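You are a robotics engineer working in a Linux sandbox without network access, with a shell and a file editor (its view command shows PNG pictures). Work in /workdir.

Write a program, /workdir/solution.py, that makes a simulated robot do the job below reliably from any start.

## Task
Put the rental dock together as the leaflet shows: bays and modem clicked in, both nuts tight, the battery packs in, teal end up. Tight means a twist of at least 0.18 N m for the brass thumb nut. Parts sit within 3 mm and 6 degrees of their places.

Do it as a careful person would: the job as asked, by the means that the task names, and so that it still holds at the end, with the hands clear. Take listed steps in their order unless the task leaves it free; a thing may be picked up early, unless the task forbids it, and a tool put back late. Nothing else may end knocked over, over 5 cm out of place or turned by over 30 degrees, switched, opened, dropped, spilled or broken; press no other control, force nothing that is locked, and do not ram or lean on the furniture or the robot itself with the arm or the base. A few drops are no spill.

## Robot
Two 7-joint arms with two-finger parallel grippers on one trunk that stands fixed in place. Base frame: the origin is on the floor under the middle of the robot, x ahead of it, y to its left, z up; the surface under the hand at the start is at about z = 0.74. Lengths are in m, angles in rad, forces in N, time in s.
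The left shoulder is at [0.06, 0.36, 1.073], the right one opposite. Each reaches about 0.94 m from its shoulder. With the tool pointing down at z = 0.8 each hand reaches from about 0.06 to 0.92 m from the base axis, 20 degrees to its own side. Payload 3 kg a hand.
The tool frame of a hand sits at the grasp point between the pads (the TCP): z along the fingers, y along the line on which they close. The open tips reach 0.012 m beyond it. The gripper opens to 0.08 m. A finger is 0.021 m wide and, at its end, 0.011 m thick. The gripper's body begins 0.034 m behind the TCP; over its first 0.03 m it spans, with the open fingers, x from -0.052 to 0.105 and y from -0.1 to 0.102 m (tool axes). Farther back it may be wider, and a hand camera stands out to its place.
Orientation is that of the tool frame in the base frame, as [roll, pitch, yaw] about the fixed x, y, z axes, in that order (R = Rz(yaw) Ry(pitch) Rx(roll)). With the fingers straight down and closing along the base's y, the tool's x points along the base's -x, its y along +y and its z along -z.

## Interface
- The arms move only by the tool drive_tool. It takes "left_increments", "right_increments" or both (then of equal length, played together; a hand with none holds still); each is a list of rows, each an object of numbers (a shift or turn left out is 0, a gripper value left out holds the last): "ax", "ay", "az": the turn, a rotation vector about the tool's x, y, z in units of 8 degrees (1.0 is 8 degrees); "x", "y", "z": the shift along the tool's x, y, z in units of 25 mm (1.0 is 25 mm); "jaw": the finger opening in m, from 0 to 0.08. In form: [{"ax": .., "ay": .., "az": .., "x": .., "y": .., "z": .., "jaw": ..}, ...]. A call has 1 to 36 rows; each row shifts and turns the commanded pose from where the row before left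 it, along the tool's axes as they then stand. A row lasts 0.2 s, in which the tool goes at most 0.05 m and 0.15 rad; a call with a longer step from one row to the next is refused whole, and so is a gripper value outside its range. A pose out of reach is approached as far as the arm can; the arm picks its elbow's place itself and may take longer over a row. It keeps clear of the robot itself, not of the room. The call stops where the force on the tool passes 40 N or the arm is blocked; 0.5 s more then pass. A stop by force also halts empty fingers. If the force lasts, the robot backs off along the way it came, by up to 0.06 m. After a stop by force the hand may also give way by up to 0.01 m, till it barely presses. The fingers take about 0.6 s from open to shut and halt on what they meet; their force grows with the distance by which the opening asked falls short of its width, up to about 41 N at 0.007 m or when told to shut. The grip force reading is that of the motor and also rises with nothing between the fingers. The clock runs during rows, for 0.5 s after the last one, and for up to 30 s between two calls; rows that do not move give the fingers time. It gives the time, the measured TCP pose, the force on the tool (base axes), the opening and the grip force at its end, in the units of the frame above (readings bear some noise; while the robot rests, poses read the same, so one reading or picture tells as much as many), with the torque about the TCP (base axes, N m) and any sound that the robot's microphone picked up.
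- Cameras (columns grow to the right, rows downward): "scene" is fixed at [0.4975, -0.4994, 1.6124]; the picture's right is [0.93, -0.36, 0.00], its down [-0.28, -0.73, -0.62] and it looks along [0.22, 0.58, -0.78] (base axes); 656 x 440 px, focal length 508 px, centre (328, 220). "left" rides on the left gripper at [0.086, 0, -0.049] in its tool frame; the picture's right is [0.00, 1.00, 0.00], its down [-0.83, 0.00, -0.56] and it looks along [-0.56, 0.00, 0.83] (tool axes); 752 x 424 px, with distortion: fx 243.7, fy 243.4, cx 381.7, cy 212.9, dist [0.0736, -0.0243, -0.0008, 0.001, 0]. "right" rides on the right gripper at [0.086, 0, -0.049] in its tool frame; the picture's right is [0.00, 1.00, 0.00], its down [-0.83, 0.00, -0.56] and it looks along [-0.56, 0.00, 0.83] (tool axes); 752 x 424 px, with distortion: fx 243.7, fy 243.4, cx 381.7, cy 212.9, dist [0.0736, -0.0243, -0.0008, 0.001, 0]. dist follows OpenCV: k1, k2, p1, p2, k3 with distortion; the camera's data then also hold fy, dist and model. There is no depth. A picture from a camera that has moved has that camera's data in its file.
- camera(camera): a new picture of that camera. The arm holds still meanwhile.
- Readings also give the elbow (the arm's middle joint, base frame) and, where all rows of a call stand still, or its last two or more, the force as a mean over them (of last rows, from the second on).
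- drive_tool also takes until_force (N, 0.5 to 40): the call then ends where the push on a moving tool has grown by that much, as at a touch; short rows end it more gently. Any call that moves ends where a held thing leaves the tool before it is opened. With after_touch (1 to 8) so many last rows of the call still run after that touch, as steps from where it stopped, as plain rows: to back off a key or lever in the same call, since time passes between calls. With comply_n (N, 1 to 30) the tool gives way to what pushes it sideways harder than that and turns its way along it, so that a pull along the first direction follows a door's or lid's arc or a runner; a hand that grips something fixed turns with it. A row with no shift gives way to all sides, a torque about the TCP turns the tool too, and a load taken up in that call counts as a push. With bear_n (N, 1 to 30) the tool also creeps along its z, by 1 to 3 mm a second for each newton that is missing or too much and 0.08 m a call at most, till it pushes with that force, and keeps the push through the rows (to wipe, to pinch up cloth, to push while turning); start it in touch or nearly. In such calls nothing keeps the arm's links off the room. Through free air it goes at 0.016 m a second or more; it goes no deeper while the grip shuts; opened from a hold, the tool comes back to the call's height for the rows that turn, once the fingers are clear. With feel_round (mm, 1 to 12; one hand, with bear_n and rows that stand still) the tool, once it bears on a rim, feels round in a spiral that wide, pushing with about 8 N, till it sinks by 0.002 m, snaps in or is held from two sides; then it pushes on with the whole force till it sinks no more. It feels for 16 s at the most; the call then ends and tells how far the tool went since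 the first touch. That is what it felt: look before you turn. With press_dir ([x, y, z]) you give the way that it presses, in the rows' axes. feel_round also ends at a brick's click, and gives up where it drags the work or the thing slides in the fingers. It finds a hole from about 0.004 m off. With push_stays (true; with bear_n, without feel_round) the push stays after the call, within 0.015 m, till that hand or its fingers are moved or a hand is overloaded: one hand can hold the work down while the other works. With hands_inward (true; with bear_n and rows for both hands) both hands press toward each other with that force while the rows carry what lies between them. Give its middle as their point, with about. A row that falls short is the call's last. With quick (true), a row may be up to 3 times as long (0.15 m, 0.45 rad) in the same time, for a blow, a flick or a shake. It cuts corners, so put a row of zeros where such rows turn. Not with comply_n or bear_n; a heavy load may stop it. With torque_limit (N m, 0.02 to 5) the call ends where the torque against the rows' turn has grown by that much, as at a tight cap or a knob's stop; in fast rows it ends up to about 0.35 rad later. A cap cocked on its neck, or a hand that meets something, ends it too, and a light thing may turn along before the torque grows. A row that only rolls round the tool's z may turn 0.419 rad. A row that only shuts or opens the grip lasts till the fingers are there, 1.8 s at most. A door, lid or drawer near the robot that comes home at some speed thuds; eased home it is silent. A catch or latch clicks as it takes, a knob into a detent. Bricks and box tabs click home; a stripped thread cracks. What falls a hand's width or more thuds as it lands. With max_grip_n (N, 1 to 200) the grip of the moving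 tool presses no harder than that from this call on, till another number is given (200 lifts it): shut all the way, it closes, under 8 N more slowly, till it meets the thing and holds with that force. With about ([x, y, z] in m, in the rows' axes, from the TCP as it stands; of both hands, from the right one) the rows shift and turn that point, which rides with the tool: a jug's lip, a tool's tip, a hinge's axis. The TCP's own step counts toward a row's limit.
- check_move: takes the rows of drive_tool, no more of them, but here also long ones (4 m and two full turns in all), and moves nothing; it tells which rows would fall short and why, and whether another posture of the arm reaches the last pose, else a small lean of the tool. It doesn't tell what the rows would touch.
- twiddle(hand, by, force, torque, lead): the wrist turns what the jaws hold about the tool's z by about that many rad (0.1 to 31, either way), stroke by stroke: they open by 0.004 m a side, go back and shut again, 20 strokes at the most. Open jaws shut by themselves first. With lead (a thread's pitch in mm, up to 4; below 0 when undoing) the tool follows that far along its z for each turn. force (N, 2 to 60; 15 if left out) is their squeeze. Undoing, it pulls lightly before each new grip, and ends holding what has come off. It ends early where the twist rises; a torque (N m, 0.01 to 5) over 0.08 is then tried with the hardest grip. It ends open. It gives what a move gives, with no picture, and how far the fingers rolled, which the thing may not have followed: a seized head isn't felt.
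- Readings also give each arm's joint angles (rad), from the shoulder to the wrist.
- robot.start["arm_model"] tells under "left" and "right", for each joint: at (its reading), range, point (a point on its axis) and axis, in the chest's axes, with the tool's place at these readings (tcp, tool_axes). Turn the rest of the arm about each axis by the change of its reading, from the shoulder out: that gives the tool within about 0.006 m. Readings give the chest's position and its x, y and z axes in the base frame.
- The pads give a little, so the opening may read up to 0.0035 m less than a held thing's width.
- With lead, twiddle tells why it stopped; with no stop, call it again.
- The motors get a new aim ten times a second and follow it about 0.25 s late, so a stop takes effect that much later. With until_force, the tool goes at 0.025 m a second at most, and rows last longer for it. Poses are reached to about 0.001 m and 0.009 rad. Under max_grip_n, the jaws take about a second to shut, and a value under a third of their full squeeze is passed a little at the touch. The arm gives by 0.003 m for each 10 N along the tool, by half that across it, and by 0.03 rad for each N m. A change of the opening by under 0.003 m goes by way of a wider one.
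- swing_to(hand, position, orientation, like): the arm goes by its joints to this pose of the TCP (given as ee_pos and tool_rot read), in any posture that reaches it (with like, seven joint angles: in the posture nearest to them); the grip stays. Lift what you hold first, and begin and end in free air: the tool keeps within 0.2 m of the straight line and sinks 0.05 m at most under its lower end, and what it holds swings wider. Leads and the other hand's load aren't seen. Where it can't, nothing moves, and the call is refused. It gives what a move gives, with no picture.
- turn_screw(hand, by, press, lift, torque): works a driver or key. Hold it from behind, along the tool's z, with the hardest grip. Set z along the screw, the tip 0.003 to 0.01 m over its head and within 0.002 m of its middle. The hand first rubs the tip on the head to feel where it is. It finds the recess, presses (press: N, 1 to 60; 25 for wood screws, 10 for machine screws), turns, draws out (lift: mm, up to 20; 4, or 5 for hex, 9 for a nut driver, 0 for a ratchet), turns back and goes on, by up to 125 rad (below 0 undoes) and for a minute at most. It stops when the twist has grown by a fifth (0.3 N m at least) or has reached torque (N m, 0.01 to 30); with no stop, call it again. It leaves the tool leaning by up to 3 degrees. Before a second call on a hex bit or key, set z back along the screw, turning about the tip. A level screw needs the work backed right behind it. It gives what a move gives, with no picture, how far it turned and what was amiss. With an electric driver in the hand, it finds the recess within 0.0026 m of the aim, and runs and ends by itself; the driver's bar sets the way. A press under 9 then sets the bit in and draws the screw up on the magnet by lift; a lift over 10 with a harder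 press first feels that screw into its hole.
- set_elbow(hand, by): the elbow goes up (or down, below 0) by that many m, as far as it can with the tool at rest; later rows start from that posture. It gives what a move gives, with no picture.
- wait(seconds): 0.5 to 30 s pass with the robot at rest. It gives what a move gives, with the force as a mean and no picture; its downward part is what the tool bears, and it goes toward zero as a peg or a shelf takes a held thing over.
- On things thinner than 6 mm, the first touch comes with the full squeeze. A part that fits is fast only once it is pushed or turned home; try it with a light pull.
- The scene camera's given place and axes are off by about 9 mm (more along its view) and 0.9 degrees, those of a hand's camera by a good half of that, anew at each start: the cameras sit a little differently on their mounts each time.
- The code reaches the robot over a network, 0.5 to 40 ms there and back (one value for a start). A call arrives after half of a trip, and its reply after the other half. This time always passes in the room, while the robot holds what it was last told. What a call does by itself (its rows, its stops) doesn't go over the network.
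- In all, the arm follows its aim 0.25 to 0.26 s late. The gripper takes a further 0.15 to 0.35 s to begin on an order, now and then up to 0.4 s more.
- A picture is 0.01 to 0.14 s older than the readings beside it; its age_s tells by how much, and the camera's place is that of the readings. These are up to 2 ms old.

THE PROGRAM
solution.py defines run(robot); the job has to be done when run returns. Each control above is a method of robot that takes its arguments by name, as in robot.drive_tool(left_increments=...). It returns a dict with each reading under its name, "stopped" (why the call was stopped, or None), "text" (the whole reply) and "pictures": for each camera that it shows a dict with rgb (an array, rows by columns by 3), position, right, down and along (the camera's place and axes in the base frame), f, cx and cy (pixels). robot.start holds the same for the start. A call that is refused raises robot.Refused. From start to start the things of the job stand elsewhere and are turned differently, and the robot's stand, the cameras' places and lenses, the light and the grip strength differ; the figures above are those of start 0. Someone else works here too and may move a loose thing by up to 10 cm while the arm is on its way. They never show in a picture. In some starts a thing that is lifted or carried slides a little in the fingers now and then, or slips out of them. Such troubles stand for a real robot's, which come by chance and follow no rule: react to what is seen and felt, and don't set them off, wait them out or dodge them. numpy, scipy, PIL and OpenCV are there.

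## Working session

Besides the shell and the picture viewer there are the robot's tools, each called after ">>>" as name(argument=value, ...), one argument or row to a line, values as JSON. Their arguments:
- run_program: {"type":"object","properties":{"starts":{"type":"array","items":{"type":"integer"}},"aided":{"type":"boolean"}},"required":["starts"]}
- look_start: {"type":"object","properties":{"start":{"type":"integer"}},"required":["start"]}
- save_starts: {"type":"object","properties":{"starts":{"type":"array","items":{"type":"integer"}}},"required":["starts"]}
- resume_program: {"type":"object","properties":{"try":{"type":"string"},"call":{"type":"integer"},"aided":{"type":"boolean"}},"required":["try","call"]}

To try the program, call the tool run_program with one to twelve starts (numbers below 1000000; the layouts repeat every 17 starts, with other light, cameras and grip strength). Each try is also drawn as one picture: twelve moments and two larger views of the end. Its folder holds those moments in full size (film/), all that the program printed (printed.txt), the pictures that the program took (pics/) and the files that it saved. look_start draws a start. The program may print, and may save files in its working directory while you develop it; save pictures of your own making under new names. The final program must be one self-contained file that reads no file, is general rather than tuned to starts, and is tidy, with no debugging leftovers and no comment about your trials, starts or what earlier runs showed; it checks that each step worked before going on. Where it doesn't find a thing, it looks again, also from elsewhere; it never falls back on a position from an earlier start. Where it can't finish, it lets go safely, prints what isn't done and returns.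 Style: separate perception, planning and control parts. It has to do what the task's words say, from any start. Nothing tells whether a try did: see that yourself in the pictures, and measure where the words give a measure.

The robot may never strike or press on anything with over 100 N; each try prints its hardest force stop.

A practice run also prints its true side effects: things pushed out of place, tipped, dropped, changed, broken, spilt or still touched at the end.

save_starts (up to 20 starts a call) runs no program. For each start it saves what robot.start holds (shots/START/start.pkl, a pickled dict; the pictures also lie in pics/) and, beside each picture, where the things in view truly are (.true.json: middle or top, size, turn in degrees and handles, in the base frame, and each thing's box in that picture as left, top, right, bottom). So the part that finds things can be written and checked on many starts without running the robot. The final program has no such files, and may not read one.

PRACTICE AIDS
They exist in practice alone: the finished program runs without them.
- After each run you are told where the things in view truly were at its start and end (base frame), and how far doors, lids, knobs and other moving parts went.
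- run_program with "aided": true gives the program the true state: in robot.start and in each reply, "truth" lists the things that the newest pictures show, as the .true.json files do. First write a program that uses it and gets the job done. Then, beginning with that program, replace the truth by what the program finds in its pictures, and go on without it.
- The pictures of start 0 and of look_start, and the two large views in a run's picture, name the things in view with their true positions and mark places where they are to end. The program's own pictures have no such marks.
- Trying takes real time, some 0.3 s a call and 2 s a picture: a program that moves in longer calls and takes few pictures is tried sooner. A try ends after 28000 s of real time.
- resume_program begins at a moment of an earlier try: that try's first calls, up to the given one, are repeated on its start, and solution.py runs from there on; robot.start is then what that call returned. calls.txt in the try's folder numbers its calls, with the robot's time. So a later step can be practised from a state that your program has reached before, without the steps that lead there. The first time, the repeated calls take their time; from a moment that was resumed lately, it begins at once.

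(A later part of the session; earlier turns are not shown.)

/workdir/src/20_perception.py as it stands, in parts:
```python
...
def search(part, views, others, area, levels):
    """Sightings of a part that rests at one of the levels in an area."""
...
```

View /workdir/tmp/a.png

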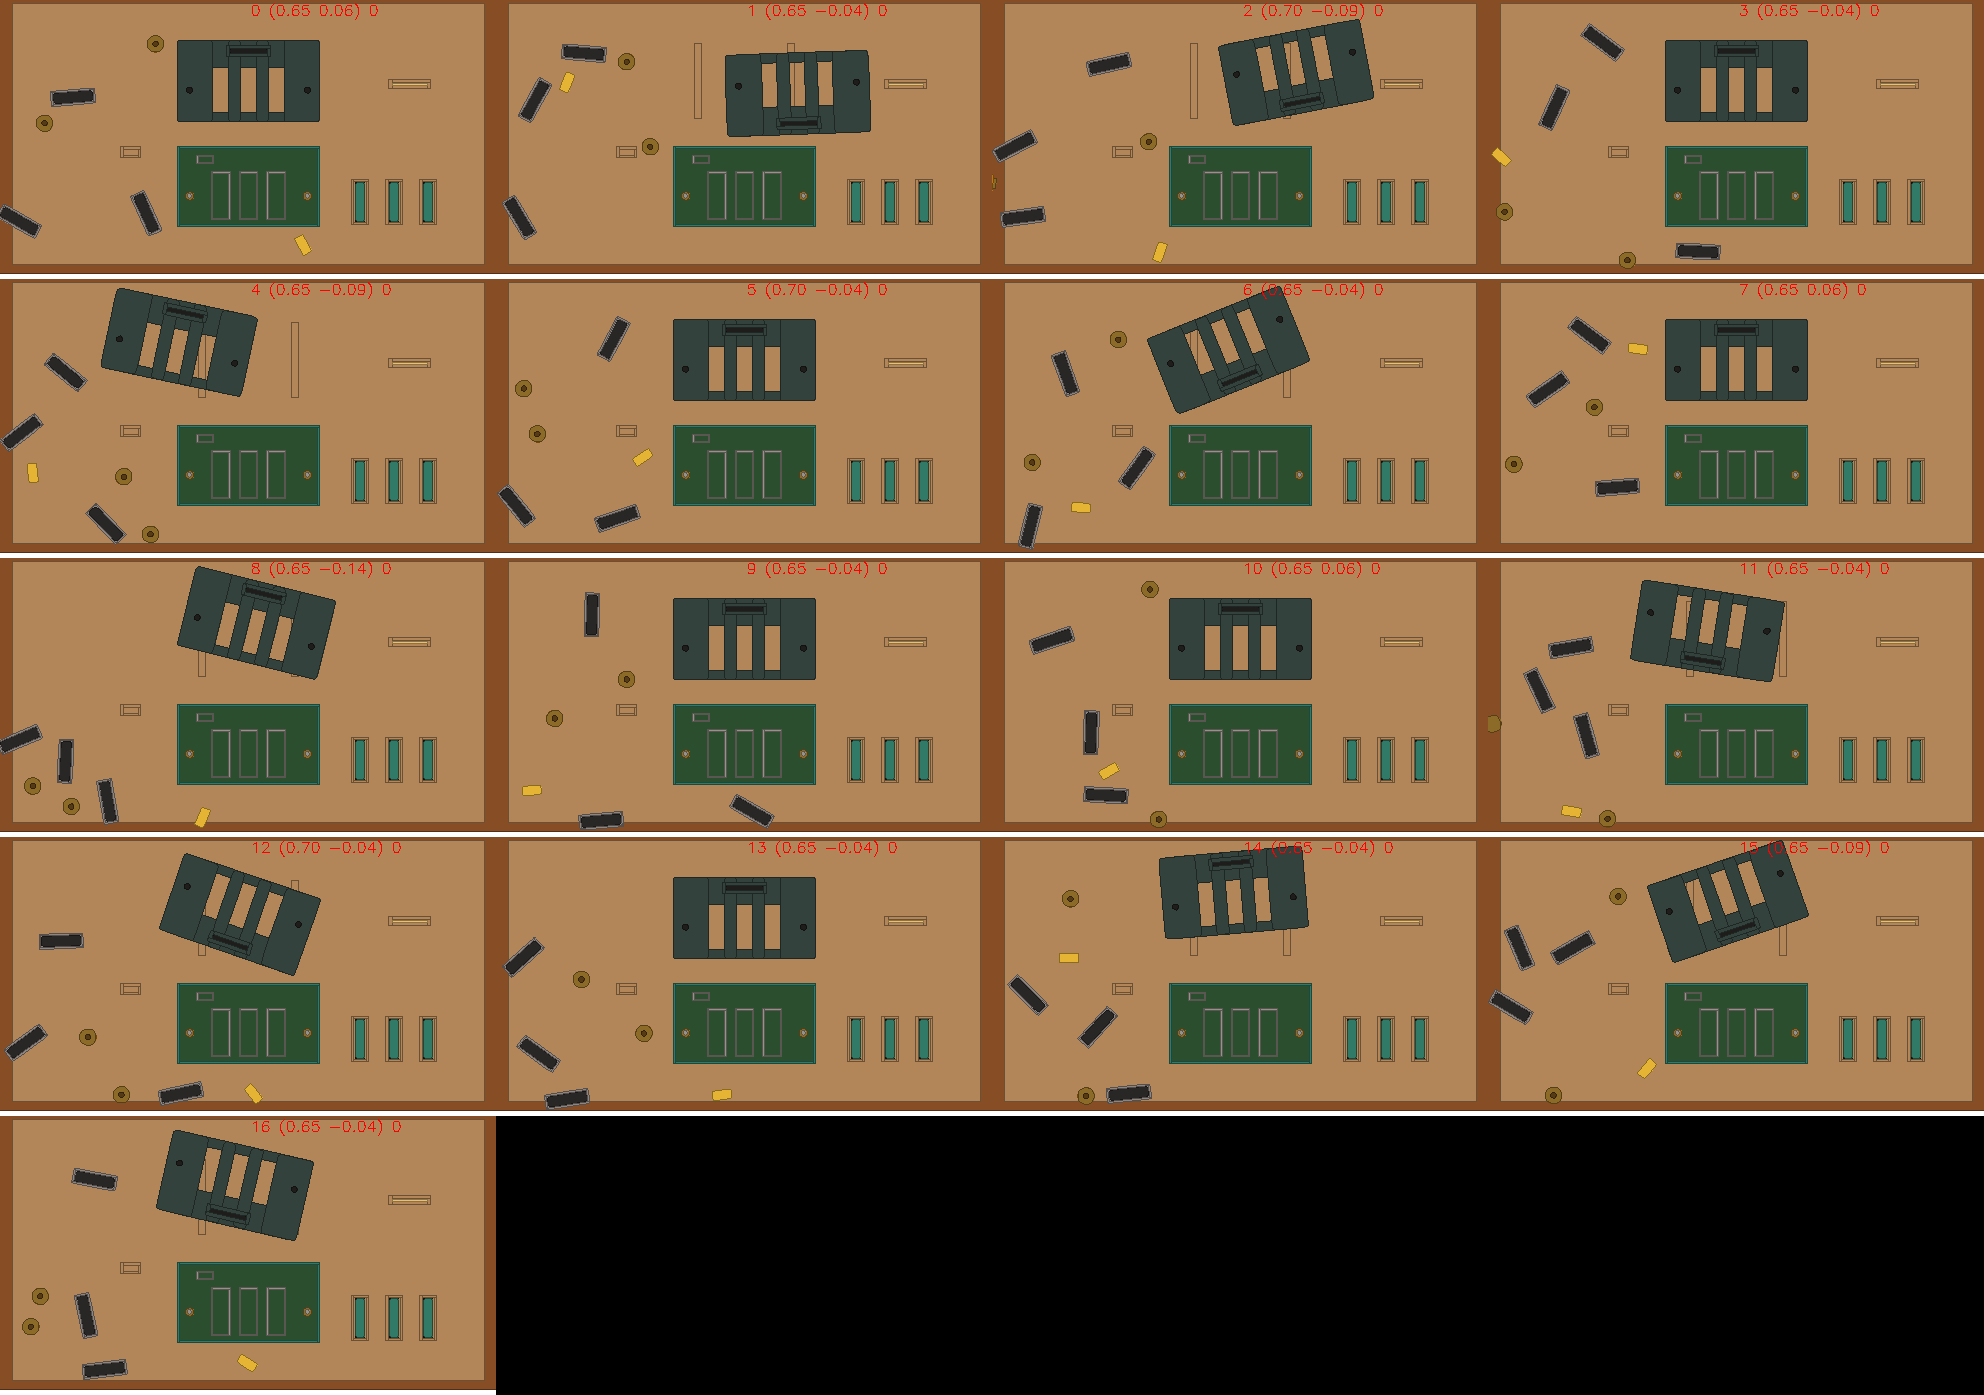

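```bash
cd /workdir && for s in 34 36 38 39 40 42 43 45 46 47 48 49 ; do echo "== $s"; python - <<EOF
import re
for l in open('runs/026_start$s/dev.txt'):
    if 'held' in l:
        d=re.search(r' d \(([^)]*)\)',l); 
        if abs(float(d[1].split()[2]))>2: print(re.sub(' +',' ',l.strip())[:110])
    elif 'slipped' in l: print(re.sub(' +',' ',l.strip())[:110])
EOF
done
```

```text
== 34
== 36
== 38
== 39
== 40
137 196 follow#13 bay held ok 0.70/212 d (0.5 -0.2 -5.8) (-0.2 -0.3 0.1) err(0.2 -0.3 -0.3) y0 tilt0.5/0
170 240 follow#22 bay held ok 0.73/203 d (-0.1 -0.2 -5.5) (-0.0 -0.1 0.0) err(0.2 0.3 0.8) y0 tilt0.3/1
242 342 follow#40 cover held ok 0.86/276 d (-0.7 0.5 -3.5) (-0.1 -3.8 -0.1) err(-0.2 0.1 0.6) y0 tilt4.0/4
549 982 follow#91 pack held ok 0.70/129 d (-0.2 -0.3 -4.8) (0.1 0.1 0.5) err(3.5 1.6 0.6) y1 tilt0.4/3
== 42
== 43
== 45
== 46
231 313 follow#35 modem held ok 0.79/77 d (-1.1 -0.1 3.3) (0.2 -6.6 0.0) err(1.2 -0.3 -1.2) y-2 tilt6.8/12
== 47
139 196 follow#13 bay held ok 0.73/202 d (-0.2 0.0 -3.9) (0.1 -0.1 -0.1) err(0.2 0.5 0.9) y-0 tilt0.4/0
== 48
== 49
102 143 TROUBLE in pick the bay slipped out of the fingers
171 239 TROUBLE in pick the bay slipped out of the fingersTraceback (most recent call last):
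  File "<stdin>", line 5, in <module>
TypeError: 'NoneType' object is not subscriptable
Traceback (most recent call last):
  File "<stdin>", line 5, in <module>
TypeError: 'NoneType' object is not subscriptable
Traceback (most recent call last):
  File "<stdin>", line 5, in <module>
TypeError: 'NoneType' object is not subscriptable
Traceback (most recent call last):
  File "<stdin>", line 5, in <module>
TypeError: 'NoneType' object is not subscriptable
Traceback (most recent call last):
  File "<stdin>", line 5, in <module>
TypeError: 'NoneType' object is not subscriptable
Traceback (most recent call last):
  File "<stdin>", line 5, in <module>
TypeError: 'NoneType' object is not subscriptable
Traceback (most recent call last):
  File "<stdin>", line 5, in <module>
TypeError: 'NoneType' object is not subscriptable
Traceback (most recent call last):
  File "<stdin>", line 5, in <module>
TypeError: 'NoneType' object is not subscriptable
Traceback (most recent call last):
  File "<stdin>", line 5, in <module>
TypeError: 'NoneType' object is not subscriptable
Traceback (most recent call last):
  File "<stdin>", line 5, in <module>
TypeError: 'NoneType' object is not subscriptable
Traceback (most recent call last):
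  File "<stdin>", line 5, in <module>
TypeError: 'NoneType' object is not subscriptable
```

```bash
cd /workdir && for s in 34 36 38 39 40 42 43 45 46 47 48 49 ; do echo "== $s"; python - <<EOF
import re
for l in open('runs/026_start$s/dev.txt'):
    if ' held ' in l and 'follow#' in l:
        d=re.search(r' d \(([^)]*)\)',l); 
        if abs(float(d[1].split()[2]))>2: print(re.sub(' +',' ',l.strip())[:80])
    elif 'slipped' in l: print(re.sub(' +',' ',l.strip())[:80])
EOF
done; python dev/brief.py 026_start49 85 200 | cut -c1-150
```

```text
== 34
176 239 TROUBLE in insert the bay slipped out of the fingers
347 463 TROUBLE in insert the nut slipped out of the fingers
403 535 TROUBLE in pick the nut slipped out of the fingers
673 1109 follow#103 pack held ok 0.69/197 d (0.5 1.1 -2.2) (0.3 -0.6 -0.6) err(0
== 36
107 146 TROUBLE in pick the bay slipped out of the fingers
== 38
== 39
144 198 TROUBLE in pick the bay slipped out of the fingers
287 385 TROUBLE in set_down the cover slipped out of the fingers
369 523 follow#57 cover held ok 0.74/241 d (-0.6 -0.0 4.7) (0.0 6.0 0.1) err(-0.
== 40
137 196 follow#13 bay held ok 0.70/212 d (0.5 -0.2 -5.8) (-0.2 -0.3 0.1) err(0.2
170 240 follow#22 bay held ok 0.73/203 d (-0.1 -0.2 -5.5) (-0.0 -0.1 0.0) err(0.
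242 342 follow#40 cover held ok 0.86/276 d (-0.7 0.5 -3.5) (-0.1 -3.8 -0.1) err(
549 982 follow#91 pack held ok 0.70/129 d (-0.2 -0.3 -4.8) (0.1 0.1 0.5) err(3.5
673 1245 follow#111 pack held ok 0.61/123 d (-0.0 0.4 -6.3) (0.0 -0.1 0.1) err(4
== 42
== 43
234 327 TROUBLE in insert the modem slipped out of the fingers
284 395 follow#46 modem held ok 0.99/76 d (2.2 -0.2 2.2) (0.7 2.6 -0.0) err(1.5 
431 720 TROUBLE in insert the nut slipped out of the fingers
== 45
870 1517 follow#125 pack held ok 0.59/230 d (0.1 0.5 2.4) (-0.0 0.1 -0.1) err(-0
== 46
231 313 follow#35 modem held ok 0.79/77 d (-1.1 -0.1 3.3) (0.2 -6.6 0.0) err(1.2
== 47
139 196 follow#13 bay held ok 0.73/202 d (-0.2 0.0 -3.9) (0.1 -0.1 -0.1) err(0.2
213 289 follow#30 modem held ok 0.78/80 d (-0.5 0.4 -3.9) (0.3 -0.1 -0.1) err(-1
302 423 follow#54 nut held ok 0.88/121 d (1.1 -0.5 -2.1) (1.6 1.0 0.0) err(-1.5 
519 924 follow#82 pack held ok 0.72/220 d (0.2 1.0 -8.1) (0.2 0.2 0.1) err(0.5 1
551 969 follow#90 pack held ok 0.81/151 d (5.7 1.8 2.1) (1.2 -2.8 0.6) err(6.7 2
555 975 follow#91 pack held ok 0.72/98 d (-0.1 0.5 -6.7) (0.0 -0.1 0.1) err(6.4 
== 48
257 359 TROUBLE in set_down the cover slipped out of the fingers
418 687 follow#66 nut held ok 0.83/81 d (-0.3 0.1 -2.6) (-0.0 0.0 -0.0) err(-0.2
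434 720 follow#71 nut held ok 0.76/116 d (-2.3 -0.2 2.3) (3.1 0.9 -0.0) err(0.5 
533 991 follow#82 sign held ok 0.91/206 d (-0.5 0.2 -5.1) (-0.0 0.3 0.0) err(-0.
== 49
102 143 TROUBLE in pick the bay slipped out of the fingers
171 239 TROUBLE in pick the bay slipped out of the fingers
86 91 calib True err(0.5 0.2 -0.2) y0 tilt0.0/0 (0.79 0.76)
86 91 stock#0 15 views 290s missing []
86 91 case (0.651 -0.090 0.783) 0.74 err(0.5 0.2 -0.2) y0 tilt0.0/0
86 91 cover (0.847 -0.076 0.771) 0.80 err(0.4 0.4 -0.1) y-0 tilt0.0/0
86 91 bay (0.772 0.174 0.773) 0.82 err(0.4 0.4 -0.1) y0 tilt0.0/0
86 91 bay (0.772 0.260 0.773) 0.84 err(0.3 0.3 -0.1) y0 tilt0.0/0
86 91 bay (0.676 0.274 0.773) 0.80 err(0.4 0.4 -0.1) y-0 tilt0.0/0
86 91 nut (0.855 0.101 0.756) 0.88 err(0.4 0.3 0.0) y0 tilt0.0/0
86 91 modem (0.577 0.054 0.763) 0.83 err(0.3 0.1 0.4) y-1 tilt0.0/0
86 91 nut (0.534 0.205 0.756) 0.86 err(0.3 0.5 0.0) y0 tilt0.0/0
86 91 == bay 1 state 0 real 428
88 124 plan left direct from (0.772 0.260 0.773) w23 o31 lean 0.0/0.0 yaw 0.4/0.0 cost 0.00 35s
93 131 follow#1 bay ok 0.86/275 d (-0.0 -0.1 -0.0) (-0.0 -0.0 0.1) err(0.3 0.2 -0.1) y0 tilt0.0/0
97 136 follow#2 bay ok 0.84/521 d (0.0 -0.0 0.0) (-0.0 -0.0 0.1) err(0.4 0.2 -0.1) y0 tilt0.0/0
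99 137 drive l until=4 (0.7731 0.2611 0.7995) F (0.0 0.9 0.0) T0.01 w 0.0317
101 142 took 0.0227 19.4
102 143 TROUBLE in pick the bay slipped out of the fingers
104 146 hunt [0.77212795 0.26147857 0.81254381]
117 159 follow#3 case ok 0.78/526 d (-0.0 -0.9 0.0) (-0.0 -0.0 -0.0) err(0.5 -0.7 -0.2) y-0 tilt0.0/0
117 159 stock#4 3 views 5s missing []
117 159 case (0.650 -0.091 0.783) 0.78 err(0.5 -0.7 -0.2) y-0 tilt0.0/0
117 159 bay (0.518 0.136 0.790) 0.60 err(-157.9 -137.8 16.8) y38 tilt9.9/0
117 159 == bay 1 state 1 real 576
118 159 plan left direct from (0.676 0.274 0.773) w23 o31 lean 0.0/0.0 yaw 1.0/-3.1 cost 0.00 12s
122 173 follow#5 bay ok 0.85/272 d (-0.0 -0.3 0.0) (-0.0 -0.0 -0.2) err(0.4 0.1 -0.1) y-0 tilt0.0/0
127 179 follow#6 bay ok 0.85/520 d (0.1 0.0 0.0) (-0.0 -0.0 0.1) err(0.4 0.1 -0.1) y-0 tilt0.0/0
130 181 drive l until=4 (0.6761 0.2737 0.7963) F (-0.2 -0.4 0.6) T0.02 w 0.0314
132 185 took 0.0227 19.9
136 189 follow#7 bay held ok 0.71/199 d (0.5 -0.1 0.1) (-0.1 -0.1 0.1) err(1.0 0.6 0.5) y-0 tilt0.1/0
141 200 follow#8 bay held ok 0.76/205 d (0.5 0.1 -0.3) (0.0 -0.0 0.0) err(-0.2 0.2 -0.5) y-0 tilt0.4/0
141 200 follow#9 case ok 0.76/771 d (-0.2 1.0 0.0) (0.0 0.0 0.1) err(0.3 0.3 -0.2) y0 tilt0.0/0
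145 204 follow#10 bay held ok 0.76/196 d (0.2 0.1 0.7) (0.0 -0.0 0.0) err(0.2 0.9 0.7) y-0 tilt0.2/0
145 204 follow#11 case ok 0.66/706 d (-0.2 0.4 0.0) (0.0 0.0 0.0) err(0.1 0.7 -0.2) y0 tilt0.0/0
150 207 drive l until=4 (0.6345 -0.0445 0.8141) F (0.0 -0.5 -1.1) T0.03 w 0.0227 row 10: touch
151 210 drive l until=25 (0.6353 -0.0449 0.8068) F (-4.7 1.7 12.1) T-0.03 w 0.0227 heard: snap
156 219 follow#12 case ok 0.77/981 d (0.4 -0.2 0.0) (-0.0 -0.0 -0.0) err(0.5 0.5 -0.2) y0 tilt0.0/0
156 219 follow#13 bay held ok 0.94/224 d (0.1 0.0 1.3) (0.2 -0.6 -0.1) err(0.8 0.6 0.3) y-0 tilt0.8/1
156 219 inspect (0.7 0.4)
156 219 == bay 2 state 2 real 690
157 219 plan left direct from (0.772 0.174 0.773) w23 o31 lean 0.0/0.0 yaw -1.0/0.0 cost 0.00 1s
161 226 follow#14 bay ok 0.91/274 d (0.1 -0.3 -0.0) (-0.0 -0.0 -0.1) err(0.5 0.1 -0.1) y0 tilt0.0/0
165 231 follow#15 bay ok 0.87/530 d (0.0 -0.0 0.0) (-0.0 0.0 0.0) err(0.6 0.0 -0.1) y0 tilt0.0/0
168 233 drive l until=4 (0.7727 0.1745 0.7973) F (-0.1 0.6 0.3) T0.00 w 0.031
170 237 took 0.0227 20.1
171 239 TROUBLE in pick the bay slipped out of the fingers
173 242 hunt [0.77305277 0.17273511 0.8143437 ]
188 259 follow#16 case ok 0.83/1144 d (0.1 -0.6 -0.0) (-0.0 -0.0 -0.1) err(0.6 -0.1 -0.2) y-0 tilt0.0/0
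188 259 follow#17 bay LOST 0.05/172 d (0.0 0.0 0.0) (0.0 0.0 0.0) err(-116.9 181.2 4.8) y-83 tilt9.9/1
188 259 stock#18 3 views 7s missing []
188 259 case (0.651 -0.090 0.783) 0.82 err(0.6 -0.1 -0.2) y-0 tilt0.0/0
188 259 bay (0.745 0.156 0.760) 0.88 err(0.3 0.5 -0.4) y13 tilt90.0/90
188 259 bay (0.518 0.073 0.792) 0.85 err(-116.7 118.4 6.6) y-90 tilt6.8/1
188 259 == bay 2 state 3 real 740
189 259 plan left direct from (0.518 0.073 0.792) w23 o31 lean 0.1/0.0 yaw -1.6/-0.0 cost 0.00 4s
194 272 follow#19 bay LOST 0.02/297 d (0.0 0.0 0.0) (0.0 0.0 0.0) err(-116.7 118.4 6.6) y-90 tilt6.8/1
194 272 TROUBLE in pick something has changed round the bay
196 274 hunt [0.52127766 0.07338265 0.76674452]
```

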